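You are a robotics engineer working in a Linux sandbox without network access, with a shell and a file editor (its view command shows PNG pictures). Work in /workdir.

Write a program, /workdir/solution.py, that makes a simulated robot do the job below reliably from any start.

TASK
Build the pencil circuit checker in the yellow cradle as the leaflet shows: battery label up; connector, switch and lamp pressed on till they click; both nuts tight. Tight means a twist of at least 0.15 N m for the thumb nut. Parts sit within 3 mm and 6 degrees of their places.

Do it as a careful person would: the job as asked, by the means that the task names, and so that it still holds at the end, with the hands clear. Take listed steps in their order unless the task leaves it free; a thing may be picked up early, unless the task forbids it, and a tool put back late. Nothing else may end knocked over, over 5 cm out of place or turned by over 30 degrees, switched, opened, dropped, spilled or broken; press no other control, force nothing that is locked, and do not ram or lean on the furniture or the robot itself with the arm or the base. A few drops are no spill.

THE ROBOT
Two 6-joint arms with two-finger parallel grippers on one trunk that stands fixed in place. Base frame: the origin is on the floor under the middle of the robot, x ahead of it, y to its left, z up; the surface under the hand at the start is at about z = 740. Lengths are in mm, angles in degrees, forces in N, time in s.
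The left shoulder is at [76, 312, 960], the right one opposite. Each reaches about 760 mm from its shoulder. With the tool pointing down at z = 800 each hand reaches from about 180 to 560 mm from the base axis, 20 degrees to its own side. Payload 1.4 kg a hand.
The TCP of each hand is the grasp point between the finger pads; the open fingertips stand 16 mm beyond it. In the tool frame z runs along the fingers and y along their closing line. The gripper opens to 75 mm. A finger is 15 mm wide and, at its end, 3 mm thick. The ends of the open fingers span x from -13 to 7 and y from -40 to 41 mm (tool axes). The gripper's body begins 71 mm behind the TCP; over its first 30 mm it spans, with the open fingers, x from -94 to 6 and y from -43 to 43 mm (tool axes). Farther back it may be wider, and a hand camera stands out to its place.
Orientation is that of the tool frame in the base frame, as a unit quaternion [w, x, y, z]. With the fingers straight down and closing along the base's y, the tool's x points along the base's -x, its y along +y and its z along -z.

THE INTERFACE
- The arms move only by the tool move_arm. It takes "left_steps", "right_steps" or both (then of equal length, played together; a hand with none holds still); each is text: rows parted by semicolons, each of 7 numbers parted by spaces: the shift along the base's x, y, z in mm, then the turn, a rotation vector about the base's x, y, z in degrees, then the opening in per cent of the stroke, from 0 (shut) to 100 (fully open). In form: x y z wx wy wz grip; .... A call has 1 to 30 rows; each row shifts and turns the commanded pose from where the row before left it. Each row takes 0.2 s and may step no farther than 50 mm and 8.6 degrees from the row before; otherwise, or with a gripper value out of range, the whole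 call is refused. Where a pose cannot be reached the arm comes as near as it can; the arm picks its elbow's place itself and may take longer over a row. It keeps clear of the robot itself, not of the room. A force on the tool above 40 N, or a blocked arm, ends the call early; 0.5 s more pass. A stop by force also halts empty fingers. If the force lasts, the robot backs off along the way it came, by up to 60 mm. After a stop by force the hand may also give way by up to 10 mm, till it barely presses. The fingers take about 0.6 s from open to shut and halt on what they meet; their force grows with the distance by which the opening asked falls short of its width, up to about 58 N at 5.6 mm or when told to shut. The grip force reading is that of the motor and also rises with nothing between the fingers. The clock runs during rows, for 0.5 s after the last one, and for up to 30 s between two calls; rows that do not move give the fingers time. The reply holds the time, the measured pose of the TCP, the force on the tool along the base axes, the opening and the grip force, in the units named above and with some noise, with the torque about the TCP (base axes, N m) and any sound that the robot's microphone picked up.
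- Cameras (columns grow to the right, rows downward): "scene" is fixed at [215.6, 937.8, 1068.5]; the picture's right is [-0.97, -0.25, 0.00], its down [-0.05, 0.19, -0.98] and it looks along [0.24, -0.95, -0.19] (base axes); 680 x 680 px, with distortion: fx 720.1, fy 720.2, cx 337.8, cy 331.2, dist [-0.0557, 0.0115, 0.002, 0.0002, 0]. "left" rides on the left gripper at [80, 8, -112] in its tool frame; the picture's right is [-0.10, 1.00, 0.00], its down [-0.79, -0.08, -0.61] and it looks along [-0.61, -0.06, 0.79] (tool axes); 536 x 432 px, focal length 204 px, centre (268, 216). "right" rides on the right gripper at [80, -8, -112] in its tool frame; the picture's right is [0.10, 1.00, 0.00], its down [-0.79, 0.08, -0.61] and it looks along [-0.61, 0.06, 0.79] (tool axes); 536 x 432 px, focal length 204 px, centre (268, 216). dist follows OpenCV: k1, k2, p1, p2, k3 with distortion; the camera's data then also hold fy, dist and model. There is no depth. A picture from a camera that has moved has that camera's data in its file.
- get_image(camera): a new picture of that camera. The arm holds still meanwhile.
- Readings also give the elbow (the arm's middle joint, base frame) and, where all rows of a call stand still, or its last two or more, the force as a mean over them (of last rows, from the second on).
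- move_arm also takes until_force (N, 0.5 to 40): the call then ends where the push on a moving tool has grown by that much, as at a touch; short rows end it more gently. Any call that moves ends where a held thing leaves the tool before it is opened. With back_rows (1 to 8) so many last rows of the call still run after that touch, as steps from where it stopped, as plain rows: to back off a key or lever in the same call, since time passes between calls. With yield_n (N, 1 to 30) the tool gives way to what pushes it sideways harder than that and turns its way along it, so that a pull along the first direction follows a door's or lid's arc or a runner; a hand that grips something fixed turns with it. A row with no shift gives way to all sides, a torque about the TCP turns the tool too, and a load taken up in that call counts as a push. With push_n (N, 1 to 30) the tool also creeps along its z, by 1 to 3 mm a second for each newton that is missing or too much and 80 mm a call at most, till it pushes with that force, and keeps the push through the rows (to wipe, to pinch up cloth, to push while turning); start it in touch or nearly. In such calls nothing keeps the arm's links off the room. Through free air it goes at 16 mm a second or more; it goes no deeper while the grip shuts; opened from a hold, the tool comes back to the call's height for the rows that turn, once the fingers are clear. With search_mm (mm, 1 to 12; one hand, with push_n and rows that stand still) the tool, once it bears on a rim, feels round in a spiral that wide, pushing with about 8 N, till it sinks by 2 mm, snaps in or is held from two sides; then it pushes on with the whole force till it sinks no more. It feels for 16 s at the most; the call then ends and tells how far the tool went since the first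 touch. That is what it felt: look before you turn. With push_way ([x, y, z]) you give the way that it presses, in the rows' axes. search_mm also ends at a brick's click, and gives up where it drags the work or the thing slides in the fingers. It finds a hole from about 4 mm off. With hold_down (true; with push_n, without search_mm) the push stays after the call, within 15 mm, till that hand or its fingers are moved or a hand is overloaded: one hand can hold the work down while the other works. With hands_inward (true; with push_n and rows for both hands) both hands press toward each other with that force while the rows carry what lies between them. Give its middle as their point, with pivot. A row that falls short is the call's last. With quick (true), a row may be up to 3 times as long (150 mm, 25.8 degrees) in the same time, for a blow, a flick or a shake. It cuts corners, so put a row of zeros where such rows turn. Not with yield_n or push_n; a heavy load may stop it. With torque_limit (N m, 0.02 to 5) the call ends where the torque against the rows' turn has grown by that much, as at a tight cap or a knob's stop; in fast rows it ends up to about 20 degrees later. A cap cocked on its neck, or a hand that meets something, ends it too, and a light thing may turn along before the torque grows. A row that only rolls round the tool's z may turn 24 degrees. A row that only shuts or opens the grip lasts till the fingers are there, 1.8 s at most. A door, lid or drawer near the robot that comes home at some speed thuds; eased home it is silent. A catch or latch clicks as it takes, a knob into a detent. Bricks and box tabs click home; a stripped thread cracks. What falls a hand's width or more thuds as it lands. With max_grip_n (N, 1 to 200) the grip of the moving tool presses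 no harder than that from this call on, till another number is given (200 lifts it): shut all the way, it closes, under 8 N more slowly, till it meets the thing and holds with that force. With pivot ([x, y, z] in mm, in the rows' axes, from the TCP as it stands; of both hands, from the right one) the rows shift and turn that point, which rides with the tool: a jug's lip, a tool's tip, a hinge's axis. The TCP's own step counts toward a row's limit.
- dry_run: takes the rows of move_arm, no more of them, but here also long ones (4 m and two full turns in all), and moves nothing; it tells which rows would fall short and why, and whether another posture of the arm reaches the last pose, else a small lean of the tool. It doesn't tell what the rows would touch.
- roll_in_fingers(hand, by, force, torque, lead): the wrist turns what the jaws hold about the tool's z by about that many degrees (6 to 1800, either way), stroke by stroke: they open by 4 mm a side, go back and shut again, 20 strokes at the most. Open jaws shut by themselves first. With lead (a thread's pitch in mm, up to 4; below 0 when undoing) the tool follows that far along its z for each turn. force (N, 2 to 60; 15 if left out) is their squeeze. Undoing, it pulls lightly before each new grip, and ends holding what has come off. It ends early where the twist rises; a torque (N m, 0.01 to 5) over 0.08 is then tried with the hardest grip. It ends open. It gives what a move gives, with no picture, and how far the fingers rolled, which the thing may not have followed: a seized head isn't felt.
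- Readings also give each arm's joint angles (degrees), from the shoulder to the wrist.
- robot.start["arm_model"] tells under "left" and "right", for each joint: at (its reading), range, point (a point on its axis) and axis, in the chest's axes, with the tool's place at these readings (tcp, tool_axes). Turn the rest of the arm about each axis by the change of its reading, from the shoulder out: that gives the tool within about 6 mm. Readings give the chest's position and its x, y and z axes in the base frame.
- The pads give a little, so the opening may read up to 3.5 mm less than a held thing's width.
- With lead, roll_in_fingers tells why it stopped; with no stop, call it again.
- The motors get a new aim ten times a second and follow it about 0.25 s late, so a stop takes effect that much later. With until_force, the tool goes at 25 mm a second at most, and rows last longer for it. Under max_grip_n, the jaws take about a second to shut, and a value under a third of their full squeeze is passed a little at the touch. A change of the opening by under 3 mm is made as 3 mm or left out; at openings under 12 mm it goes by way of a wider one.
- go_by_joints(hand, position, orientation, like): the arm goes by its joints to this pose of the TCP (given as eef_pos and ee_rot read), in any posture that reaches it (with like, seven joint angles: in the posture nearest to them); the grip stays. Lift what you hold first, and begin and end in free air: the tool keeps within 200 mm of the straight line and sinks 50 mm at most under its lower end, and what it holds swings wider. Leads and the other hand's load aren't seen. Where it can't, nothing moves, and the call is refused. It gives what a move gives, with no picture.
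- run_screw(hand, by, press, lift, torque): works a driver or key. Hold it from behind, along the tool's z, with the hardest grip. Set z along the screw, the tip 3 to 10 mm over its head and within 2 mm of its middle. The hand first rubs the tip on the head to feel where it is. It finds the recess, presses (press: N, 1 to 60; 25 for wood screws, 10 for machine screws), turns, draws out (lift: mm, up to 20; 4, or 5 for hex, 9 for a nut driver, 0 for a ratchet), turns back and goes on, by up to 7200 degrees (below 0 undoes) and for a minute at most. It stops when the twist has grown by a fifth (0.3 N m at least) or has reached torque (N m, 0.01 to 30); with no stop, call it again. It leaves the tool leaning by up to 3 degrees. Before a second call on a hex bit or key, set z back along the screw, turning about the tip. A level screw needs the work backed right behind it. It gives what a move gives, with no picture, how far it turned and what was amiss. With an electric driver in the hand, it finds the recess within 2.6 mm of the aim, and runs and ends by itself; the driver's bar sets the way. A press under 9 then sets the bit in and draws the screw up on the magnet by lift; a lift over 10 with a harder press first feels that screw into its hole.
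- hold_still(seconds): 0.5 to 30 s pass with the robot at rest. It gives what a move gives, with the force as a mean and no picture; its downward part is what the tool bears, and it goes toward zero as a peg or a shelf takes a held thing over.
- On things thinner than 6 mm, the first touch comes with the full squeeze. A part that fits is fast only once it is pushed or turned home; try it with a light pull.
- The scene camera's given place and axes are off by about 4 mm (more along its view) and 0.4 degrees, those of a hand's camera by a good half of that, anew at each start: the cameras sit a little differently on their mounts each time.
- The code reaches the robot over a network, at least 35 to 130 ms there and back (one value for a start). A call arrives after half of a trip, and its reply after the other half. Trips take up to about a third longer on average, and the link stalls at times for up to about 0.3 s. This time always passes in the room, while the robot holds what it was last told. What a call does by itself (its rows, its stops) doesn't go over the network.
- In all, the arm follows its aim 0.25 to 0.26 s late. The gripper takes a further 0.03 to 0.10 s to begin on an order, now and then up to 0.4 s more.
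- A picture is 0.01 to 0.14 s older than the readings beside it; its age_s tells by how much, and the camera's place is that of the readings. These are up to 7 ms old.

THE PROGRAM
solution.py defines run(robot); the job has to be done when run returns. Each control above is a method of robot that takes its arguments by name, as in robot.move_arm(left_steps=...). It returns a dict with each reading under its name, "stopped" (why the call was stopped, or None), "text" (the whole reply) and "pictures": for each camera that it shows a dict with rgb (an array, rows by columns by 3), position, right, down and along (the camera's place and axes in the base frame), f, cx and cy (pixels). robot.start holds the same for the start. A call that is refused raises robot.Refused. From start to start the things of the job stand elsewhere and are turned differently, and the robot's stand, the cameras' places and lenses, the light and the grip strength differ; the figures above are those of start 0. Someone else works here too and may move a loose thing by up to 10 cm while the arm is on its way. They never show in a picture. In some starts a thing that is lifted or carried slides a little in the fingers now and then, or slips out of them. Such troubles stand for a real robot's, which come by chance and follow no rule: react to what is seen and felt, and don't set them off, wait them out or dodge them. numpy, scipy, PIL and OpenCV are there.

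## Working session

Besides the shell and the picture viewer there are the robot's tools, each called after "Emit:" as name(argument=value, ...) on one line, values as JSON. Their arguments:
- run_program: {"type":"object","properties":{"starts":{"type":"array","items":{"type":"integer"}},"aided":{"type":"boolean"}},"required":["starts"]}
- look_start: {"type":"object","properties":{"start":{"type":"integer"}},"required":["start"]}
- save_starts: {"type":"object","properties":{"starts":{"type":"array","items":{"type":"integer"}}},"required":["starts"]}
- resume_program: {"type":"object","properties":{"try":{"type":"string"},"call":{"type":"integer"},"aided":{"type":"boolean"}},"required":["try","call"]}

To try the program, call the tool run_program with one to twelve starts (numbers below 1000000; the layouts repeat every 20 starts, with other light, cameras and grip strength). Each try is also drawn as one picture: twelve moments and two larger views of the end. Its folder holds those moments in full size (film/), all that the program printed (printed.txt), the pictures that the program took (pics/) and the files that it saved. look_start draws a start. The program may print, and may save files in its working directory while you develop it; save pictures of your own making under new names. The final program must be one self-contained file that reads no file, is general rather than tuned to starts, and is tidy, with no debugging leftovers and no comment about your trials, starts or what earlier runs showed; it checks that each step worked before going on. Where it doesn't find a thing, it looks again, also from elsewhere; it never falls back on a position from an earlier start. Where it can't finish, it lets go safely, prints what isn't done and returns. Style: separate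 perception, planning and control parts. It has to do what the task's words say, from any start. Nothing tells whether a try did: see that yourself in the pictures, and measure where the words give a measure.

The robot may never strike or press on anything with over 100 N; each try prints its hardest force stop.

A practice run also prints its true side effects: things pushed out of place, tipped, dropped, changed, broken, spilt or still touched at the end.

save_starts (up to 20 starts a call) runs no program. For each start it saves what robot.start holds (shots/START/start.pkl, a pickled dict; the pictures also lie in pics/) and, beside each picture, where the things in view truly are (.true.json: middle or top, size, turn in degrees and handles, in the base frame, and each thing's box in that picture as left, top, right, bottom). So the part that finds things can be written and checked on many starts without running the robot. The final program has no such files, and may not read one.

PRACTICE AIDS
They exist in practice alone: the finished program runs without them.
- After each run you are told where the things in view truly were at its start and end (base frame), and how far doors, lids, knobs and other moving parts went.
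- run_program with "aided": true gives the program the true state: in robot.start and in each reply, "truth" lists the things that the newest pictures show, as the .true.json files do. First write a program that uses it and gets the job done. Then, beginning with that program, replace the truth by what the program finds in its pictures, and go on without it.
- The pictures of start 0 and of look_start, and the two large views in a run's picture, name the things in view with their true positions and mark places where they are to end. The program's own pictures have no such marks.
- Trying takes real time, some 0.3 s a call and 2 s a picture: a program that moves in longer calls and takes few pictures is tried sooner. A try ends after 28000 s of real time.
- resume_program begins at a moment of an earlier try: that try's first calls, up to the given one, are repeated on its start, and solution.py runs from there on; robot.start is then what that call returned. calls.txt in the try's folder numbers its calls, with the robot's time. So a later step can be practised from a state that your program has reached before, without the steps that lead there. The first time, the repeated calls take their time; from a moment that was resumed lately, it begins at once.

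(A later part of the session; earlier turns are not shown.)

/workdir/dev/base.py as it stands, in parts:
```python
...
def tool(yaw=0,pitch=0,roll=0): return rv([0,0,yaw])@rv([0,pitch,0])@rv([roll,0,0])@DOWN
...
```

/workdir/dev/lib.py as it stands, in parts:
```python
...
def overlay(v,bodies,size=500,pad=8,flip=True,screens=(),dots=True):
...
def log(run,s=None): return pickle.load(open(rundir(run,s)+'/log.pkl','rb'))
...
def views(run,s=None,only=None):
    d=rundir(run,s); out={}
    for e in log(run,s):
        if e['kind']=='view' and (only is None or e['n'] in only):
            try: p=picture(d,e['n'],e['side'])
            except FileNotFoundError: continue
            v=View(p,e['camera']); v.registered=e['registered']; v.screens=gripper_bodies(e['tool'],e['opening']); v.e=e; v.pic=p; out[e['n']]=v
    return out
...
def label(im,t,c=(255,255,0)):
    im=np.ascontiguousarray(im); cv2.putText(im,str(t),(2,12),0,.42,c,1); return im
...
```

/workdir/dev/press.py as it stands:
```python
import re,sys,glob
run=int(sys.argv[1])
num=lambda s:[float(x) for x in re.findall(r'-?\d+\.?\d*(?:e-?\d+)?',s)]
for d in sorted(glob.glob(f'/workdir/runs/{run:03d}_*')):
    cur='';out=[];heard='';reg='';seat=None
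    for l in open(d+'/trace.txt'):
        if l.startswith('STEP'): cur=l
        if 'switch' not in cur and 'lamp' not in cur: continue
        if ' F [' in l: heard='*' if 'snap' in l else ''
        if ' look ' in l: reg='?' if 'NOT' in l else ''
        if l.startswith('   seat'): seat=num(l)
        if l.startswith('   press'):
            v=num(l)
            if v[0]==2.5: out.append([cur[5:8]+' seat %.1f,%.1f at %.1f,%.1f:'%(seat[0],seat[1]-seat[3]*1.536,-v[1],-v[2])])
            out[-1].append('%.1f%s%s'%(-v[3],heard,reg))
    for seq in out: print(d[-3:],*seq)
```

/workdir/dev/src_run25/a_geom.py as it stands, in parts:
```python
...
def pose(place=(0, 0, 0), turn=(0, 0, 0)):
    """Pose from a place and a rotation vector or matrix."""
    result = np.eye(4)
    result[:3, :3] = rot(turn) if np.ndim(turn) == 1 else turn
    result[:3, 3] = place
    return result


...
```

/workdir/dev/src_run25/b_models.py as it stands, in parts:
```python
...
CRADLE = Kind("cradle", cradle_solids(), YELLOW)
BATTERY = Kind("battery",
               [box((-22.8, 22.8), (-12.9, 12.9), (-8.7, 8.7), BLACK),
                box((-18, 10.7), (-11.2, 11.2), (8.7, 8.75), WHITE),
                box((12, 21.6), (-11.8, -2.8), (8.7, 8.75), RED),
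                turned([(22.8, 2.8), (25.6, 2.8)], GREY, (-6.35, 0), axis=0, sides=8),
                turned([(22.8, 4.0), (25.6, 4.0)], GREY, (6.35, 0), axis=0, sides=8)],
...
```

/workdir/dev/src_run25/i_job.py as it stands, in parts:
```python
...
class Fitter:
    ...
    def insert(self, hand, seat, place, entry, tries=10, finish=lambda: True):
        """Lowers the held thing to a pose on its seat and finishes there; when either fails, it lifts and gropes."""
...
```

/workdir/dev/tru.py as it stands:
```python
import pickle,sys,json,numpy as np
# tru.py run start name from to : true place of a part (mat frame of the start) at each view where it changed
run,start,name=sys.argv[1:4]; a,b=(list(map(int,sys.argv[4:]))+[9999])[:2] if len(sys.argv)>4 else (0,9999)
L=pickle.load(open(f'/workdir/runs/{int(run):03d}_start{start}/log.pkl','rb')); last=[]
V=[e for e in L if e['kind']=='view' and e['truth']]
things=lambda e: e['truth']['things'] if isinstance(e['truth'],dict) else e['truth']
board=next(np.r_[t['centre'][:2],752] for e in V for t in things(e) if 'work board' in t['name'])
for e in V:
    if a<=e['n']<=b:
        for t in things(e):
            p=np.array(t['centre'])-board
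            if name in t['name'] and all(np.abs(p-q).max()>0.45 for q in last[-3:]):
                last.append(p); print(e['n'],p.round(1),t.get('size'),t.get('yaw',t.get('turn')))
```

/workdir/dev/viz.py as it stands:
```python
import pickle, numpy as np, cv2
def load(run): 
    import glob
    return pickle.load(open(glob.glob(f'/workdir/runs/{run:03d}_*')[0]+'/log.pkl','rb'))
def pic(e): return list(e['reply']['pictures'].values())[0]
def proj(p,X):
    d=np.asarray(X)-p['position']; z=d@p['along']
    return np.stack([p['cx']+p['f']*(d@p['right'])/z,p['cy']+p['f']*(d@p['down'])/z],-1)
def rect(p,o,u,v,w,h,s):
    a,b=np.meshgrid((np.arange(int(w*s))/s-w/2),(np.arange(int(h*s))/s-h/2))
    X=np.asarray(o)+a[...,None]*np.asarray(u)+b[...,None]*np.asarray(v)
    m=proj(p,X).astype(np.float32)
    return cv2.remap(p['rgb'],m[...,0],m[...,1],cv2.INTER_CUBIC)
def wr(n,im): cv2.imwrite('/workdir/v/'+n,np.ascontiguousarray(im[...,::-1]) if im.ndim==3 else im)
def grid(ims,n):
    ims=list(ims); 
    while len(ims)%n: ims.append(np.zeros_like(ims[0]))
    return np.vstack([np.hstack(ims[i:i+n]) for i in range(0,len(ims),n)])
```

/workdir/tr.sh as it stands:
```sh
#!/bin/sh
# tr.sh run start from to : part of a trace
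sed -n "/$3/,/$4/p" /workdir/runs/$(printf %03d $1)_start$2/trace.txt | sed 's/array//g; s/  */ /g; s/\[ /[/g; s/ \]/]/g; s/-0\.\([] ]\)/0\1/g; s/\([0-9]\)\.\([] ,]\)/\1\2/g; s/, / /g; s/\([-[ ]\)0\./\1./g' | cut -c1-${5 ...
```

Emit:
run_program(starts=[244,240,262,263,265,266,268,272], aided=true)

```text
start 244: the program crashed; ended at 217 s after 127 calls; force stops 0; side effects: none; picture: runs/026_start244/film.png
truly, at the start (base frame, mm): kit battery middle [474.0, 160.0, 761.0], turned -90.0 degrees; probe pencil middle [423.0, 80.0, 769.0], turned 0.0 degrees; probe pencil middle [423.0, 30.0, 769.0], turned 0.0 degrees; clamp bar middle [556.0, -96.0, 756.0], turned -67.0 degrees; clamp bar middle [414.0, -227.0, 756.0], turned -68.0 degrees; battery connector middle [375.0, 160.0, 759.0], turned -90.0 degrees; thumb nut middle [360.0, -200.0, 759.0], turned 90.0 degrees; thumb nut middle [339.0, -259.0, 759.0], turned -23.0 degrees; plug-in switch middle [396.0, -395.0, 765.0], turned -13.0 degrees; plug-in lamp middle [301.0, -316.0, 767.0], turned 76.0 degrees; grey school sock middle [312.0, 464.0, 748.0], its own corners (two of the hem, then the upper outer ends) [[347.0, 605.0, 749.0], [246.0, 470.0, 749.0], [322.0, 312.0, 750.0], [371.0, 340.0, 751.0]], the middle of its top edge [317.0, 492.0, 745.0], 100% lying open; sock tray middle [350.0, 463.0, 746.0], turned -90.0 degrees; grey school sock middle [396.0, 464.0, 748.0], its own corners (two of the hem, then the upper outer ends) [[431.0, 605.0, 749.0], [330.0, 470.0, 749.0], [406.0, 312.0, 750.0], [455.0, 340.0, 751.0]], the middle of its top edge [401.0, 492.0, 745.0], 100% lying open; checker cradle middle [403.0, -95.0, 773.0], turned -90.0 degrees; green work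 board middle [425.0, -95.0, 755.0], turned -90.0 degrees; pink wiping cloth middle [576.0, 408.0, 766.0], its own corners [[611.0, 320.0, 753.0], [599.0, 391.0, 745.0], [541.0, 531.0, 786.0], [614.0, 349.0, 777.0]], 24% lying open
truly, at the end (base frame, mm): kit battery middle [424.0, -95.0, 766.0], turned -90.0 degrees; probe pencil middle [423.0, 80.0, 769.0], turned 5.0 degrees; probe pencil middle [423.0, 30.0, 769.0], turned 5.0 degrees; clamp bar middle [556.0, -96.0, 756.0], turned -67.0 degrees; clamp bar middle [414.0, -227.0, 756.0], turned -68.0 degrees; battery connector middle [453.0, -95.0, 766.0], turned -90.0 degrees; thumb nut middle [360.0, -200.0, 759.0], turned 90.0 degrees; thumb nut middle [339.0, -259.0, 759.0], turned -23.0 degrees; plug-in switch middle [396.0, -395.0, 765.0], turned -13.0 degrees; plug-in lamp middle [301.0, -316.0, 767.0], turned 76.0 degrees; green work board middle [425.0, -95.0, 755.0], turned -90.0 degrees; checker cradle middle [404.0, -95.0, 773.0], turned -90.0 degrees; circuit checker leaflet middle [729.0, -166.0, 873.0], turned -83.0 degrees; grey school sock middle [312.0, 464.0, 748.0], its own corners (two of the hem, then the upper outer ends) [[347.0, 605.0, 749.0], [246.0, 470.0, 749.0], [322.0, 312.0, 750.0], [371.0, 340.0, 751.0]], the middle of its top edge [317.0, 492.0, 745.0], 100% lying open; sock tray middle [350.0, 463.0, 746.0], turned -90.0 degrees; grey school sock middle [396.0, 464.0, 748.0], its own corners (two of the hem, then the upper outer ends) [[431.0, 605.0, 749.0], [330.0, 470.0, 749.0], [406.0, 312.0, 750.0], [455.0, 340.0, 751.0]], the middle of its top edge [401.0, 492.0, 745.0], 100% lying open
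Traceback (most recent call last):
  File "solution.py", line 2360, in run
    try: _run(_Robot(robot))
         ~~~~^^^^^^^^^^^^^^^
  File "solution.py", line 2297, in run
    job.build()
    ~~~~~~~~~^^
  File "solution.py", line 2280, in build
    self.advance(step)
    ~~~~~~~~~~~~^^^^^^
  File "solution.py", line 2249, in advance
    return self.fetch(step)
           ~~~~~~~~~~^^^^^^
  File "solution.py", line 2232, in fetch
    self.clear_room()
    ~~~~~~~~~~~~~~~^^
  File "solution.py", line 2224, in clear_room
    step = next(step for step in self.undone() if step.part.kind is thing.kind)
StopIteration

start 240: the program ran to its end; ended at 507 s after 351 calls; force stops 0; side effects: none; picture: runs/026_start240/film.png
truly, at the start (base frame, mm): kit battery middle [574.0, 310.0, 761.0], turned -90.0 degrees; probe pencil middle [523.0, 230.0, 769.0], turned 0.0 degrees; probe pencil middle [523.0, 180.0, 769.0], turned 0.0 degrees; clamp bar middle [608.0, 148.0, 756.0], turned -160.0 degrees; clamp bar middle [571.0, -27.0, 756.0], turned 120.0 degrees; battery connector middle [475.0, 310.0, 759.0], turned -90.0 degrees; thumb nut middle [379.0, -13.0, 759.0], turned -135.0 degrees; thumb nut middle [390.0, -134.0, 759.0], turned 63.0 degrees; plug-in switch middle [441.0, -254.0, 765.0], turned 122.0 degrees; plug-in lamp middle [572.0, -270.0, 767.0], turned -27.0 degrees; grey school sock middle [412.0, 614.0, 748.0], its own corners (two of the hem, then the upper outer ends) [[447.0, 756.0, 749.0], [346.0, 620.0, 749.0], [422.0, 462.0, 750.0], [471.0, 490.0, 751.0]], the middle of its top edge [416.0, 642.0, 745.0], 100% lying open; checker cradle middle [503.0, 55.0, 773.0], turned -90.0 degrees; sock tray middle [450.0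, 613.0, 746.0], turned -90.0 degrees; grey school sock middle [496.0, 614.0, 748.0], its own corners (two of the hem, then the upper outer ends) [[531.0, 756.0, 749.0], [430.0, 620.0, 749.0], [506.0, 462.0, 750.0], [555.0, 490.0, 751.0]], the middle of its top edge [500.0, 642.0, 745.0], 100% lying open; green work board middle [525.0, 55.0, 755.0], turned -90.0 degrees
truly, at the end (base frame, mm): kit battery middle [524.0, 55.0, 766.0], turned -90.0 degrees; probe pencil middle [556.0, 32.0, 771.0], turned -172.0 degrees; probe pencil middle [557.0, 79.0, 771.0], turned 90.0 degrees; clamp bar middle [608.0, 148.0, 756.0], turned -160.0 degrees; clamp bar middle [571.0, -27.0, 756.0], turned 120.0 degrees; battery connector middle [553.0, 55.0, 766.0], turned -90.0 degrees; thumb nut middle [379.0, -13.0, 759.0], turned -135.0 degrees; thumb nut middle [390.0, -134.0, 759.0], turned 63.0 degrees; plug-in switch middle [437.0, 70.0, 772.0], turned 90.0 degrees; plug-in lamp middle [572.0, -270.0, 767.0], turned -27.0 degrees; grey school sock middle [412.0, 614.0, 748.0], its own corners (two of the hem, then the upper outer ends) [[447.0, 756.0, 749.0], [346.0, 620.0, 749.0], [422.0, 462.0, 750.0], [471.0, 490.0, 751.0]], the middle of its top edge [416.0, 642.0, 745.0], 100% lying open; sock tray middle [450.0, 613.0, 746.0], turned -90.0 degrees; grey school sock middle [496.0, 614.0, 748.0], its own corners (two of the hem, then the upper outer ends) [[531.0, 756.0, 749.0], [430.0, 620.0, 749.0], [506.0, 462.0, 750.0], [555.0, 490.0, 751.0]], the middle of its top edge [500.0, 642.0, 745.0], 100% lying open
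battery: it has not stayed in its place
left pencil: sabotage drop 0.85
The circuit checker is built.

start 262: the program crashed; ended at 189 s after 118 calls; force stops 0; side effects: none; picture: runs/026_start262/film.png
truly, at the start (base frame, mm): kit battery middle [524.0, 260.0, 761.0], turned -90.0 degrees; probe pencil middle [473.0, 180.0, 769.0], turned -1.0 degrees; probe pencil middle [473.0, 130.0, 769.0], turned -1.0 degrees; clamp bar middle [594.0, -45.0, 756.0], turned 148.0 degrees; clamp bar middle [598.0, 38.0, 756.0], turned 51.0 degrees; battery connector middle [425.0, 260.0, 759.0], turned -90.0 degrees; thumb nut middle [330.0, -51.0, 759.0], turned 55.0 degrees; thumb nut middle [368.0, -151.0, 759.0], turned 146.0 degrees; plug-in switch middle [619.0, -216.0, 765.0], turned -12.0 degrees; plug-in lamp middle [554.0, -263.0, 767.0], turned 25.0 degrees; checker cradle middle [453.0, 5.0, 773.0], turned -90.0 degrees; green work board middle [475.0, 5.0, 755.0], turned -90.0 degrees; grey school sock middle [362.0, 564.0, 748.0], its own corners (two of the hem, then the upper outer ends) [[397.0, 706.0, 749.0], [296.0, 570.0, 749.0], [372.0, 412.0, 750.0], [421.0, 440.0, 751.0]], the middle of its top edge [366.0, 592.0, 745.0], 100% lying open; grey school sock middle [446.0, 564.0, 748.0], its own corners (two of the hem, then the upper outer ends) [[481.0, 706.0, 749.0], [380.0, 570.0, 749.0], [456.0, 412.0, 750.0], [505.0, 440.0, 751.0]], the middle of its top edge [450.0, 592.0, 745.0], 100% lying open; sock tray middle [400.0, 563.0, 746.0], turned -90.0 degrees
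truly, at the end (base frame, mm): kit battery middle [473.0, 4.0, 766.0], turned -90.0 degrees; probe pencil middle [473.0, 180.0, 769.0], turned 4.0 degrees; probe pencil middle [473.0, 130.0, 769.0], turned 4.0 degrees; clamp bar middle [594.0, -45.0, 756.0], turned 148.0 degrees; clamp bar middle [598.0, 38.0, 756.0], turned 51.0 degrees; battery connector middle [502.0, 4.0, 766.0], turned -90.0 degrees; thumb nut middle [330.0, -51.0, 759.0], turned 55.0 degrees; thumb nut middle [368.0, -151.0, 759.0], turned 146.0 degrees; plug-in switch middle [619.0, -216.0, 765.0], turned -12.0 degrees; checker cradle middle [453.0, 5.0, 773.0], turned -90.0 degrees; green work board middle [475.0, 5.0, 755.0], turned -90.0 degrees; circuit checker leaflet middle [769.0, -15.0, 873.0], turned -90.0 degrees
battery: the battery is not where it was
Traceback (most recent call last):
  File "solution.py", line 2360, in run
    try: _run(_Robot(robot))
         ~~~~^^^^^^^^^^^^^^^
  File "solution.py", line 2297, in run
    job.build()
    ~~~~~~~~~^^
  File "solution.py", line 2280, in build
    self.advance(step)
    ~~~~~~~~~~~~^^^^^^
  File "solution.py", line 2249, in advance
    return self.fetch(step)
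           ~~~~~~~~~~^^^^^^
  File "solution.py", line 2232, in fetch
    self.clear_room()
    ~~~~~~~~~~~~~~~^^
  File "solution.py", line 2224, in clear_room
    step = next(step for step in self.undone() if step.part.kind is thing.kind)
StopIteration

start 263: the program ran to its end; ended at 605 s after 374 calls; force stops 0; side effects: none; picture: runs/026_start263/film.png
truly, at the start (base frame, mm): kit battery middle [524.0, 160.0, 761.0], turned -90.0 degrees; probe pencil middle [473.0, 80.0, 769.0], turned -1.0 degrees; probe pencil middle [473.0, 30.0, 769.0], turned -1.0 degrees; clamp bar middle [523.0, -2.0, 756.0], turned -49.0 degrees; clamp bar middle [456.0, -187.0, 756.0], turned -93.0 degrees; battery connector middle [425.0, 160.0, 759.0], turned -90.0 degrees; thumb nut middle [369.0, -181.0, 759.0], turned -32.0 degrees; thumb nut middle [339.0, -275.0, 759.0], turned 166.0 degrees; plug-in switch middle [645.0, -353.0, 750.0], turned -94.0 degrees; plug-in lamp middle [479.0, -361.0, 767.0], turned 141.0 degrees; grey school sock middle [362.0, 464.0, 748.0], its own corners (two of the hem, then the upper outer ends) [[397.0, 605.0, 749.0], [296.0, 470.0, 749.0], [372.0, 312.0, 750.0], [421.0, 340.0, 751.0]], the middle of its top edge [367.0, 492.0, 745.0], 100% lying open; sock tray middle [400.0, 463.0, 746.0], turned -90.0 degrees; grey school sock middle [446.0, 464.0, 748.0], its own corners (two of the hem, then the upper outer ends) [[481.0, 605.0, 749.0], [380.0, 470.0, 749.0], [456.0, 312.0, 750.0], [505.0, 340.0, 751.0]], the middle of its top edge [451.0, 492.0, 745.0], 100% lying open; checker cradle middle [454.0, -95.0, 773.0], turned -90.0 degrees; green work board middle [475.0, -95.0, 755.0], turned -90.0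 degrees; pink wiping cloth middle [626.0, 408.0, 766.0], its own corners [[661.0, 320.0, 753.0], [649.0, 391.0, 745.0], [591.0, 531.0, 786.0], [664.0, 349.0, 777.0]], 24% lying open
truly, at the end (base frame, mm): kit battery middle [472.0, -96.0, 766.0], turned -90.0 degrees; probe pencil middle [505.0, -119.0, 771.0], turned -173.0 degrees; probe pencil middle [505.0, -73.0, 771.0], turned -173.0 degrees; clamp bar middle [523.0, -2.0, 756.0], turned -49.0 degrees; clamp bar middle [456.0, -187.0, 756.0], turned -92.0 degrees; battery connector middle [502.0, -96.0, 766.0], turned -90.0 degrees; thumb nut middle [369.0, -181.0, 759.0], turned -32.0 degrees; thumb nut middle [339.0, -275.0, 759.0], turned 166.0 degrees; plug-in switch middle [387.0, -80.0, 772.0], turned -90.0 degrees; plug-in lamp middle [479.0, -361.0, 767.0], turned 141.0 degrees; grey school sock middle [362.0, 464.0, 748.0], its own corners (two of the hem, then the upper outer ends) [[397.0, 605.0, 749.0], [296.0, 470.0, 749.0], [372.0, 312.0, 750.0], [421.0, 340.0, 751.0]], the middle of its top edge [367.0, 492.0, 745.0], 100% lying open; sock tray middle [400.0, 463.0, 746.0], turned -90.0 degrees; grey school sock middle [446.0, 464.0, 748.0], its own corners (two of the hem, then the upper outer ends) [[481.0, 605.0, 749.0], [380.0, 470.0, 749.0], [456.0, 312.0, 750.0], [505.0, 340.0, 751.0]], the middle of its top edge [451.0, 492.0, 745.0], 100% lying open; pink wiping cloth middle [626.0, 408.0, 766.0], its own corners [[661.0, 320.0, 753.0], [649.0, 391.0, 745.0], [591.0, 531.0, 786.0], [664.0, 349.0, 777.0]], 24% lying open; washing tray middle [645.0, 463.0, 757.0], turned -90.0 degrees; checker cradle middle [453.0, -95.0, 773.0], turned -90.0 degrees
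right pencil: the fingers missed the pencil
left pencil: sabotage drop 0.30
The circuit checker is built.

start 265: the program ran to its end; ended at 383 s after 254 calls; force stops 0; side effects: none; picture: runs/026_start265/film.png
truly, at the start (base frame, mm): kit battery middle [424.0, 260.0, 761.0], turned -90.0 degrees; probe pencil middle [373.0, 180.0, 769.0], turned 0.0 degrees; probe pencil middle [373.0, 130.0, 769.0], turned 0.0 degrees; clamp bar middle [446.0, -95.0, 756.0], turned -102.0 degrees; clamp bar middle [451.0, 148.0, 756.0], turned 179.0 degrees; battery connector middle [325.0, 260.0, 759.0], turned -90.0 degrees; thumb nut middle [279.0, -108.0, 759.0], turned 6.0 degrees; thumb nut middle [310.0, -160.0, 759.0], turned 90.0 degrees; plug-in switch middle [288.0, -283.0, 765.0], turned -1.0 degrees; plug-in lamp middle [490.0, -293.0, 767.0], turned -32.0 degrees; checker cradle middle [353.0, 5.0, 773.0], turned -90.0 degrees; green work board middle [375.0, 5.0, 755.0], turned -90.0 degrees; circuit checker leaflet middle [681.0, -16.0, 873.0], turned -95.0 degrees
truly, at the end (base frame, mm): kit battery middle [372.0, 5.0, 766.0], turned -90.0 degrees; probe pencil middle [404.0, 29.0, 771.0], turned -173.0 degrees; probe pencil middle [404.0, -18.0, 771.0], turned -171.0 degrees; clamp bar middle [446.0, -95.0, 756.0], turned -102.0 degrees; clamp bar middle [451.0, 148.0, 756.0], turned 179.0 degrees; battery connector middle [402.0, 5.0, 766.0], turned -90.0 degrees; thumb nut middle [279.0, -108.0, 759.0], turned 6.0 degrees; thumb nut middle [310.0, -160.0, 759.0], turned 90.0 degrees; plug-in switch middle [286.0, 20.0, 772.0], turned -90.0 degrees; plug-in lamp middle [490.0, -293.0, 767.0], turned -32.0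 degrees; sock tray middle [300.0, 563.0, 746.0], turned -90.0 degrees; pink wiping cloth middle [526.0, 508.0, 766.0], its own corners [[561.0, 420.0, 753.0], [549.0, 491.0, 745.0], [491.0, 631.0, 786.0], [564.0, 449.0, 777.0]], 24% lying open; washing tray middle [545.0, 563.0, 757.0], turned -90.0 degrees; shirt tub middle [590.0, -605.0, 775.0], turned 0.0 degrees; orange t-shirt middle [609.0, -591.0, 779.0], its own corners (two of the hem, then the upper outer ends) [[669.0, -567.0, 745.0], [618.0, -614.0, 745.0], [501.0, -581.0, 745.0], [584.0, -552.0, 745.0]], the middle of its top edge [593.0, -569.0, 820.0], 17% lying open
right pencil: stopped in row 8 (left hand): the held thing left the tool; the commanded pose is now the measured one
left pencil: the pencil lies otherwise than it seemed
left pencil: sabotage drop 0.60
The circuit checker is built.

start 266: the program ran to its end; ended at 447 s after 277 calls; force stops 0; side effects: none; picture: runs/026_start266/film.png
truly, at the start (base frame, mm): kit battery middle [474.0, 260.0, 761.0], turned -90.0 degrees; probe pencil middle [423.0, 180.0, 769.0], turned -2.0 degrees; probe pencil middle [423.0, 130.0, 769.0], turned -2.0 degrees; clamp bar middle [558.0, 45.0, 756.0], turned -77.0 degrees; clamp bar middle [514.0, -69.0, 756.0], turned -26.0 degrees; battery connector middle [375.0, 260.0, 759.0], turned -90.0 degrees; thumb nut middle [281.0, 36.0, 759.0], turned 85.0 degrees; thumb nut middle [280.0, -171.0, 759.0], turned -114.0 degrees; plug-in switch middle [454.0, -320.0, 765.0], turned 93.0 degrees; plug-in lamp middle [521.0, -244.0, 767.0], turned -42.0 degrees; checker cradle middle [403.0, 5.0, 773.0], turned -90.0 degrees; green work board middle [425.0, 5.0, 755.0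], turned -90.0 degrees
truly, at the end (base frame, mm): kit battery middle [422.0, 5.0, 766.0], turned -90.0 degrees; probe pencil middle [455.0, -18.0, 771.0], turned -169.0 degrees; probe pencil middle [454.0, 29.0, 771.0], turned -90.0 degrees; clamp bar middle [558.0, 45.0, 756.0], turned -77.0 degrees; clamp bar middle [514.0, -69.0, 756.0], turned -26.0 degrees; battery connector middle [452.0, 5.0, 766.0], turned -90.0 degrees; thumb nut middle [281.0, 36.0, 759.0], turned 85.0 degrees; thumb nut middle [280.0, -171.0, 759.0], turned -114.0 degrees; plug-in switch middle [336.0, 20.0, 772.0], turned -90.0 degrees; plug-in lamp middle [521.0, -244.0, 767.0], turned -42.0 degrees; grey school sock middle [312.0, 564.0, 748.0], its own corners (two of the hem, then the upper outer ends) [[347.0, 705.0, 749.0], [246.0, 570.0, 749.0], [322.0, 412.0, 750.0], [371.0, 440.0, 751.0]], the middle of its top edge [317.0, 592.0, 745.0], 100% lying open; sock tray middle [350.0, 563.0, 746.0], turned -90.0 degrees; grey school sock middle [396.0, 564.0, 748.0], its own corners (two of the hem, then the upper outer ends) [[431.0, 705.0, 749.0], [330.0, 570.0, 749.0], [406.0, 412.0, 750.0], [455.0, 440.0, 751.0]], the middle of its top edge [401.0, 592.0, 745.0], 100% lying open; washing tray middle [595.0, 563.0, 757.0], turned -90.0 degrees
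left pencil: sabotage drop 0.30
The circuit checker is built.

start 268: the program crashed; ended at 199 s after 121 calls; force stops 0; side effects: none; picture: runs/026_start268/film.png
truly, at the start (base frame, mm): kit battery middle [424.0, 210.0, 761.0], turned -90.0 degrees; probe pencil middle [373.0, 130.0, 769.0], turned -1.0 degrees; probe pencil middle [373.0, 80.0, 769.0], turned -1.0 degrees; clamp bar middle [407.0, 125.0, 756.0], turned 98.0 degrees; clamp bar middle [479.0, 8.0, 756.0], turned -116.0 degrees; battery connector middle [325.0, 210.0, 759.0], turned -90.0 degrees; thumb nut middle [442.0, -158.0, 759.0], turned 114.0 degrees; thumb nut middle [267.0, -230.0, 759.0], turned 137.0 degrees; plug-in switch middle [291.0, -336.0, 765.0], turned 80.0 degrees; plug-in lamp middle [513.0, -309.0, 767.0], turned -60.0 degrees; checker cradle middle [354.0, -45.0, 773.0], turned -90.0 degrees; green work board middle [375.0, -45.0, 755.0], turned -90.0 degrees; circuit checker leaflet middle [656.0, -87.0, 873.0], turned -87.0 degrees; grey school sock middle [346.0, 514.0, 748.0], its own corners (two of the hem, then the upper outer ends) [[381.0, 655.0, 749.0], [280.0, 520.0, 749.0], [356.0, 362.0, 750.0], [405.0, 390.0, 751.0]], the middle of its top edge [351.0, 542.0, 745.0], 100% lying open; grey school sock middle [262.0, 514.0, 748.0], its own corners (two of the hem, then the upper outer ends) [[297.0, 655.0, 749.0], [196.0, 520.0, 749.0], [272.0, 362.0, 750.0], [321.0, 390.0, 751.0]], the middle of its top edge [267.0, 542.0, 745.0], 100% lying open; pink wiping cloth middle [526.0, 458.0, 766.0], its own corners [[561.0, 370.0, 753.0], [549.0, 441.0, 745.0], [491.0, 581.0, 786.0], [564.0, 399.0, 777.0]], 24% lying open
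truly, at the end (base frame, mm): kit battery middle [373.0, -45.0, 766.0], turned -90.0 degrees; probe pencil middle [373.0, 130.0, 769.0], turned 5.0 degrees; probe pencil middle [373.0, 80.0, 769.0], turned 5.0 degrees; clamp bar middle [407.0, 125.0, 756.0], turned 98.0 degrees; clamp bar middle [479.0, 8.0, 756.0], turned -116.0 degrees; battery connector middle [403.0, -45.0, 766.0], turned -90.0 degrees; thumb nut middle [442.0, -158.0, 759.0], turned 114.0 degrees; thumb nut middle [267.0, -230.0, 759.0], turned 137.0 degrees; plug-in lamp middle [513.0, -309.0, 767.0], turned -60.0 degrees; checker cradle middle [354.0, -45.0, 773.0], turned -90.0 degrees; green work board middle [375.0, -45.0, 755.0], turned -90.0 degrees; grey school sock middle [262.0, 514.0, 748.0], its own corners (two of the hem, then the upper outer ends) [[297.0, 655.0, 749.0], [196.0, 520.0, 749.0], [272.0, 362.0, 750.0], [321.0, 390.0, 751.0]], the middle of its top edge [267.0, 542.0, 745.0], 100% lying open; sock tray middle [300.0, 513.0, 746.0], turned -90.0 degrees; grey school sock middle [346.0, 514.0, 748.0], its own corners (two of the hem, then the upper outer ends) [[381.0, 655.0, 749.0], [280.0, 520.0, 749.0], [356.0, 362.0, 750.0], [405.0, 390.0, 751.0]], the middle of its top edge [351.0, 542.0, 745.0], 100% lying open; circuit checker leaflet middle [656.0, -87.0, 873.0], turned -87.0 degrees; pink wiping cloth middle [526.0, 458.0, 766.0], its own corners [[561.0, 370.0, 753.0], [549.0, 441.0, 745.0], [491.0, 581.0, 786.0], [564.0, 399.0, 777.0]], 24% lying open
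Traceback (most recent call last):
  File "solution.py", line 2360, in run
    try: _run(_Robot(robot))
         ~~~~^^^^^^^^^^^^^^^
  File "solution.py", line 2297, in run
    job.build()
    ~~~~~~~~~^^
  File "solution.py", line 2280, in build
    self.advance(step)
    ~~~~~~~~~~~~^^^^^^
  File "solution.py", line 2249, in advance
    return self.fetch(step)
           ~~~~~~~~~~^^^^^^
  File "solution.py", line 2232, in fetch
    self.clear_room()
    ~~~~~~~~~~~~~~~^^
  File "solution.py", line 2224, in clear_room
    step = next(step for step in self.undone() if step.part.kind is thing.kind)
StopIteration

start 272: the program crashed; ended at 195 s after 114 calls; force stops 0; side effects: none; picture: runs/026_start272/film.png
truly, at the start (base frame, mm): kit battery middle [374.0, 310.0, 761.0], turned -90.0 degrees; probe pencil middle [323.0, 230.0, 769.0], turned 0.0 degrees; probe pencil middle [323.0, 180.0, 769.0], turned 0.0 degrees; clamp bar middle [371.0, 131.0, 756.0], turned 15.0 degrees; clamp bar middle [426.0, 60.0, 756.0], turned -95.0 degrees; battery connector middle [275.0, 310.0, 759.0], turned -90.0 degrees; thumb nut middle [219.0, -81.0, 759.0], turned 22.0 degrees; thumb nut middle [344.0, -106.0, 759.0], turned -15.0 degrees; plug-in switch middle [428.0, -210.0, 765.0], turned 131.0 degrees; plug-in lamp middle [471.0, -188.0, 767.0], turned -150.0 degrees; checker cradle middle [303.0, 55.0, 773.0], turned -90.0 degrees; green work board middle [325.0, 55.0, 755.0], turned -90.0 degrees; circuit checker leaflet middle [636.0, 21.0, 873.0], turned -94.0 degrees; pink wiping cloth middle [476.0, 558.0, 766.0], its own corners [[511.0, 470.0, 753.0], [499.0, 541.0, 745.0], [441.0, 681.0, 786.0], [514.0, 499.0, 777.0]],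 24% lying open
truly, at the end (base frame, mm): kit battery middle [323.0, 55.0, 766.0], turned -90.0 degrees; probe pencil middle [323.0, 230.0, 769.0], turned 6.0 degrees; probe pencil middle [323.0, 180.0, 769.0], turned 6.0 degrees; clamp bar middle [371.0, 131.0, 756.0], turned 16.0 degrees; clamp bar middle [426.0, 60.0, 756.0], turned -95.0 degrees; battery connector middle [353.0, 55.0, 766.0], turned -90.0 degrees; thumb nut middle [219.0, -81.0, 759.0], turned 22.0 degrees; thumb nut middle [344.0, -106.0, 759.0], turned -15.0 degrees; plug-in switch middle [428.0, -210.0, 765.0], turned 131.0 degrees; plug-in lamp middle [471.0, -188.0, 767.0], turned -150.0 degrees; checker cradle middle [304.0, 55.0, 773.0], turned -90.0 degrees; green work board middle [325.0, 55.0, 755.0], turned -90.0 degrees; circuit checker leaflet middle [636.0, 21.0, 873.0], turned -94.0 degrees; shirt tub middle [540.0, -555.0, 775.0], turned 0.0 degrees; orange t-shirt middle [559.0, -541.0, 779.0], its own corners (two of the hem, then the upper outer ends) [[619.0, -517.0, 745.0], [568.0, -564.0, 745.0], [451.0, -531.0, 745.0], [534.0, -502.0, 745.0]], the middle of its top edge [543.0, -519.0, 820.0], 17% lying open
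Traceback (most recent call last):
  File "solution.py", line 2360, in run
    try: _run(_Robot(robot))
         ~~~~^^^^^^^^^^^^^^^
  File "solution.py", line 2297, in run
    job.build()
    ~~~~~~~~~^^
  File "solution.py", line 2280, in build
    self.advance(step)
    ~~~~~~~~~~~~^^^^^^
  File "solution.py", line 2249, in advance
    return self.fetch(step)
           ~~~~~~~~~~^^^^^^
  File "solution.py", line 2232, in fetch
    self.clear_room()
    ~~~~~~~~~~~~~~~^^
  File "solution.py", line 2224, in clear_room
    step = next(step for step in self.undone() if step.part.kind is thing.kind)
StopIteration
```

```bash
cd /workdir; f() { sed 's/array//g; s/  */ /g; s/\[ /[/g; s/ \]/]/g; s/, / /g; s/\([-[ ]\)0\./\1./g'; }; for s in 263 265; do echo == $s; sed -n '/STEP right pencil/,/STEP switch/p' runs/026_start$s/trace.txt | grep "plan \|found pencil 1\|sharpness\|^[a-z]\|CAUGHT\|FITTED" | f | cut -c1-140; done;  grep -h "found pencil 1\|sharpness" runs/026_start265/trace.txt | head -6; python3 dev/press.py 26
```

```text
== 263
 plan pencil False 61.4 ('left' 'open 21/8' ([-21.85 .  14.08]) 'pick z,x' ([.13 .  -.99]) ([-.99 -.  -.13]) 'put' ([-110.  90.  3.51]) ([. 
 sharpness 237 0
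right pencil: the fingers missed the pencil
 plan pencil True 32.0 ('right' 'open 21/8' ([-26.35 .  11.]) 'pick z,x' ([.5  -.  -.87]) ([-.87 .  -.5]) 'put' ([29.7 -23.1 19.]) ([. . 1.]
 sharpness 323 0
 FITTED right pencil [.36 .72 . . . -.17] False
 sharpness 323 -1
 sharpness 1 12
 found pencil 1.48 [-2.01 125.91 17.6] [.01 .14 .99] -1
 found pencil 1.16 [-63.4 344.68 17.51] [. . 1.] 12
 plan pencil True 24.9 ('right' 'open 21/8' ([-4.86 .  11.73]) 'pick z,x' ([.39 .13 -.91]) ([-.92 .07 -.39]) 'put' ([30.02 22.77 19.]) ([. .
 sharpness 493 -1
left pencil: sabotage drop .30
 sharpness 687 -5
 sharpness -8 91
 found pencil 1.47 [3.78 86.87 9.11] [.07 .14 .99] -5
 plan pencil True 25.4 ('right' 'open 21/8' ([-23.68 .  13.72]) 'pick z,x' ([.34 .11 -.94]) ([-.94 .12 -.32]) 'put' ([30.02 22.77 19.]) ([. 
 sharpness 248 -5
 FITTED left pencil [-.11 .71 . . . -.53] False
== 265
 plan pencil False 47.4 ('left' 'open 21/8' ([-.  .  14.2]) 'pick z,x' ([. . -1.]) ([-1. -. -.]) 'put' ([-10.  250.  3.51]) ([. . 1.]) ([-. 
 sharpness 304 0
right pencil: stopped in row 8 (left hand): the held thing left the tool; the commanded pose is now the measured one
 plan pencil True 15.2 ('left' 'open 21/8' ([-1.66 .  12.59]) 'pick z,x' ([.13 -.  -.99]) ([-.99 .  -.13]) 'put' ([29.77 -22.97 19.]) ([. . 
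 sharpness 473 0
 FITTED right pencil [-.26 -.1 . . . -.07] False
 sharpness 18 180
 found pencil 1.83 [-32.88 175.22 17.51] [. . 1.] 180
 plan pencil True inf None
 plan pencil False 45.3 ('left' 'open 21/8' ([-.  .  14.2]) 'pick z,x' ([-. . -1.]) ([-1. . .]) 'put' ([-10.  250.  3.51]) ([. . 1.]) ([. . 
 sharpness -179 180
left pencil: the pencil lies otherwise than it seemed
 plan pencil True 18.1 ('left' 'open 21/8' ([-13.29 .  12.27]) 'pick z,x' ([.26 .  -.97]) ([-.97 -.  -.26]) 'put' ([29.69 23.08 19.]) ([. . 
 sharpness 445 0
left pencil: sabotage drop .60
 sharpness 655 0
 sharpness 17 54
 found pencil 1.69 [17.05 84.49 3.51] [. . 1.] -0
 plan pencil True 16.7 ('left' 'open 21/8' ([-32.  .  14.2]) 'pick z,x' ([. -. -1.]) ([-1. . -.]) 'put' ([29.69 23.08 19.]) ([. . 1.]) ([. .
 sharpness 215 0
 FITTED left pencil [.38 .52 . . . .15] False
   sharpness 210 0
   sharpness 387 67
   sharpness 331 0
   sharpness -178 -159
   found pencil 1.72 [ -1.95 175.05  17.51] [0. 0. 1.] 0
   found pencil 1.70 [ -1.86 125.05  17.51] [0. 0. 1.] -0
240 swi seat 0.0,-0.6 at 0.2,0.4: 5.7 5.7 1.0* 0.4
263 swi seat -0.1,-0.0 at -0.1,-0.5: 4.9 3.6 3.2 -0.2* -0.2
265 swi seat -0.4,0.3 at -0.3,0.2: 3.9 3.7 0.7* 0.5
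266 swi seat -0.2,-0.0 at 0.1,-0.9: 4.6 3.8 0.7* 0.6
```

```bash
cd /workdir && ./tr.sh 26 263 "STEP right pencil" "fingers missed" 170 | tail -n 12; ./tr.sh 26 240 "STEP battery" "not stayed" 150 | grep "lowered\|FITTED\|CAUGHT\|gripped" | tail -n 8;  ./tr.sh 26 240 "STEP battery" "not stayed" 150 | tail -n 9
```

```text
 #367 t=592/941 r 3 [2.3 -5 7.8 -2 -1.1 .3] g8 F [-1.6 -1.1 .4] T [.04 -.01 .0] w 14.9 51.8 
 #368 look [-88.2 14.2 34] off [.1 -.2 .2 -.1 0 0] 
 watch [-87.99 14.64 19.9] in hand [.07 0 -.23 -.25 0 0]
 #369 t=593/944 r 2 [0 0 0 0 0 0] g28 F [-.34 -.4 .45] T [-.01 .03 .01] w 28.1 .0 
 #370 t=595/946 r 5 [.9 -.1 28.9 -.1 -.1 -.1] g28 F [.0 -.7 -.6] T [.04 -.02 .0] w 28.1 .1 
 #371 look [-86.5 15 60.7] off [0 .6 -.4 -.1 0 0] 
 FITTED switch [.08 -.38 0 0 0 0] True
 #372 t=601/952 r 22 [82.4 2 8.5 4.4 -8.9 -76.5] g75 F [-.1 .6 1.3] T [.0 .01 -.03] w 74.9 .0 
 #373 look [-3.7 18.5 72.7] off [.1 .5 .1 -.1 0 .1] 
 weights bat .88/4783 con .52/674 pen 1.02/2113 pen .98/2296 swi 1.31/84
The circuit checker is built.
 #374 t=605/957 r 18 [-225.9 -341.6 139.4 .5 8.7 -14.2] g75 F [.28 .33 -.52] T [-.01 .03 .0] w 74.9 .0 
 gripped [-.76 -.73 -2.03 .09 -.02 .34] before [-1.35 1.9 -1.88 -.46 -.02 -.4]
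 lowered 4.0 [-.32 -.27 -.11 .03 .6 -.04] 1.0
 lowered -1.0 [-.32 -.06 -4.47 -.16 .38 -.02] 5.0
 lowered -1.0 [-.74 .71 -1.52 -.19 -.04 .01] 1.6
 FITTED left pencil [-.21 -.69 0 0 0 .09] False
 gripped [-.06 -.07 -1.5 0 0 0] before [.19 .81 -1.61 .14 0 .38]
 lowered -1.0 [-.14 -.61 -2.04 -.03 -.05 -.18] 2.1
 FITTED switch [.64 .4 0 0 0 0] True
 FITTED switch [.64 .4 0 0 0 0] True
 #347 t=498/887 r 12 [68.7 -12.6 15.4 1.1 -7.3 18.9] g75 F [-2.4 -1.7 .1] T [-.01 -.01 .0] w 74.5 .2 
 #348 look [-24.8 3.3 75.6] off [-1.2 .9 .6 -.1 0 .2] 
 weights bat .55/3287 con .50/464 pen .72/1755 pen .10/1382 swi .66/440
 #349 t=502/891 r 13 [1 -5.2 -5.5 .9 -.9 45.2] g75 F [.2 .4 1.0] T [-.04 .03 .01] w 74.5 .1 
 #350 look [-24.9 -.5 67.3] off [-1.4 .4 -.7 -.2 -.1 .1] 
 weights pen .90/3053
The circuit checker is built.
 #351 t=507/898 r 24 [-234.5 -488.5 137.6 -15.3 24.1 -64.1] g75 F [-.72 .59 -.52] T [-.02 -.01 .01] w 74.5 .0 
```

```bash
cd /workdir && f() { sed 's/array//g; s/  */ /g; s/\[ /[/g; s/ \]/]/g; s/, / /g; s/\([-[ ]\)0\./\1./g'; }; grep -B9 "fingers missed" runs/026_start263/trace.txt | f | cut -c1-150;  grep -B14 "not stayed" runs/026_start240/trace.txt | f | cut -c1-150; python3 dev/tru.py 26 240 "kit bat" 40 100 | tail -n 8
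```

```text
 #171 t=301/514 l 2 [-1. .7 .3 . .2 .] g21 F [1.6 -.6 .2] T [.01 -.02 -.01] w 21.1 .0 
 #172 look [-24.1 125.3 28.8] off [-.2 -.2 -.6 -. -. -.] 
 recheck [-.01 -.02 -.02] .69 1.00
 at grip [.35 -.26 2.75 -.18 -.06 -.01]
 #173 t=302/515 l 2 [.2 -.2 1.7 -.1 -. -.] g21 F [.3 -1.1 -.9] T [.0 -.01 .01] w 21.1 .1 
 #174 look [-24.2 125.3 29.5] off [-.8 -.5 -.6 .1 -.1 -.] 
 recheck [-.07 .01 .01] .68 1.03
 at grip [.34 -.33 2.05 -.21 -.11 .02]
 #175 t=306/520 l 8 [. . . . . .] g0 {'max_grip_n': 200.0} F [.06 -.15 2.42] T [.06 .03 .01] w .0 41.6 
right pencil: the fingers missed the pencil
 lowered 3.2 [-1.29 -.19 -4.55 .04 -2.64 .04] 5.6
 #69 t=118/277 l 4 [-.6 -.1 -4.2 . -2.9 .1] g18 F [.7 -1.3 2.7] T [.03 -.06 .01] w 25.4 57.1 
 #70 look [-4.1 .6 27.7] off [-.2 1.1 -.6 . .1 .1] 
 watch [-1.98 .35 16.03] in hand [. .02 .01 -. .16 .]
 lowered 3.2 [-.49 -.27 .84 .23 -.28 .18] -.7
 #71 t=119/281 l 3 [-.5 . -4.4 .1 -.1 .1] g18 F [.8 -.3 7.6] T [.11 .07 -.01] w 25.4 57.2 
 #72 look [-4.2 .4 27.4] off [.1 .7 .3 -. .2 .] 
 watch [-1.98 .27 15.78] in hand [. .04 -.01 -. .12 .01]
 lowered -1.0 [-.49 -.18 -3.08 .06 .24 .12] 3.2
 #73 t=120/284 l 2 [. . . . . .] g38 F [-1.68 .98 1.47] T [-.02 -.02 -.01] w 38.4 .1 
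 #74 t=122/285 l 5 [-.1 .3 30. -.1 . -.2] g38 F [.2 -.7 -.6] T [-.04 .02 .01] w 38.4 .1 
 #75 look [-4. .2 49.9] off [-.5 .5 -1.4 .1 .3 .] 
 FITTED battery [2.68 .1 . . . -.07] False
 weights bat .72/5299
battery: it has not stayed in its place
56 [ 2. -1. 27.] [26.0, 18.0, 49.0] -90.0
58 [ 1.  1. 29.] [26.0, 18.0, 49.0] -90.0
62 [ 0.  1. 28.] [26.0, 18.0, 49.0] -90.0
64 [ 2.  1. 28.] [26.0, 18.0, 49.0] -90.0
66 [ 1.  1. 21.] [26.0, 18.0, 49.0] -90.0
68 [ 2.  1. 20.] [26.0, 18.0, 49.0] -90.0
70 [ 2.  1. 15.] [26.0, 18.0, 49.0] -90.0
72 [ 2.  0. 15.] [26.0, 18.0, 49.0] -90.0
```

```bash
cd /workdir && export OMP_NUM_THREADS=1 && f() { sed 's/array//g; s/  */ /g; s/\[ /[/g; s/ \]/]/g; s/, / /g; s/\([-[ ]\)0\./\1./g'; }; grep -m1 -A45 "STEP battery" runs/026_start240/trace.txt | grep "look\|recheck\|gripped\|watch\|seat" | f | cut -c1-110 | head -24; grep -m1 "found battery" runs/026_start240/trace.txt; python3 dev/tru.py 26 240 "kit bat" 0 56; cat > /tmp/a.py <<'E'
import sys,re; sys.path.insert(0,'dev')
exec(open('/workdir/dev/lib.py').read())
note=print; ims=[]
L=log(26,240); ns=[e['n'] for e in L if e['kind']=='view' and e['held'] and e['held'][0]=='battery']
for n,v in views(26,240,[ns[0],ns[2],72]).items():
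    h=v.e['held'][1]; tool=v.e['tool']
    ims+=[label(overlay(v,[(BATTERY.solids,tool@h)],400,screens=v.screens),n),overlay(v,[(CRADLE.solids,pose())],400,screens=v.screens)]
wr('a.png',grid(ims[::2]+ims[1::2],3))
E
python3 /tmp/a.py
```

```text
 #36 look [47.9 259.1 65.4] off [.1 .6 .5 .1 . .2] 
 recheck [-.03 .04 .06] .63 1.09
 #38 look [44.4 253.8 38.1] off [-.1 .4 . -. -. .] 
 recheck [-.1 -.06 -.05] .66 1.10
 #40 look [43. 253.8 19.7] off [-.4 -1.7 -1. -.1 .2 -.1] 
 recheck [-.02 -.08 -.17] .59 1.00
 #42 look [46.8 253.9 23.] off [.1 -2. -.4 -. .1 -.2] 
 recheck [.03 .05 .17] .61 1.06
 #44 look [46.9 254.5 23.9] off [.4 -2.2 -.1 -. -.1 -.3] 
 recheck [.01 .02 .11] .61 1.08
 #46 look [42.9 255. 20.4] off [.1 -.7 -.4 -.1 .1 -.1] 
 recheck [-.03 -.1 -.31] .59 1.03
 #48 look [42.6 254.9 19.4] off [-.1 -1. -.9 -. .2 -.1] 
 recheck [-.02 .02 .24] .57 1.00
 #50 look [44.5 255. 21.9] off [.3 -1.5 -.5 -. .1 -.1] 
 recheck [.02 .02 -.16] .58 1.05
 #52 look [46.2 256. 25.2] off [.4 -1.6 -.1 -.1 . -.1] 
 gripped [2.39 -.15 2.28 .02 .27 .08] before [2.56 -1.04 2.23 .12 .27 .08]
 #54 look [-5.7 2.4 54.5] off [-1. .2 -.8 -. .1 -.1] 
 watch [-3.63 2.17 38.56] in hand [-. -.05 .58 -. -1.52 -.]
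 seat [.09 .04 .] .02
 #56 look [-3.7 -1. 40.1] off [-.7 -. -1. .1 .1 -.] 
 watch [-1.76 -1.02 24.19] in hand [-. .06 .53 .01 -1.06 -.01]
 seat [.11 .06 .] .03
   found battery 1.58 [ 48.16 255.07   8.7 ] [0. 0. 1.] 0
7 [ 49. 255.   9.] [26.0, 18.0, 49.0] -90.0
52 [ 52. 256.  12.] [26.0, 18.0, 49.0] -90.0
54 [ 0.  2. 41.] [26.0, 18.0, 49.0] -90.0
56 [ 2. -1. 27.] [26.0, 18.0, 49.0] -90.0
```

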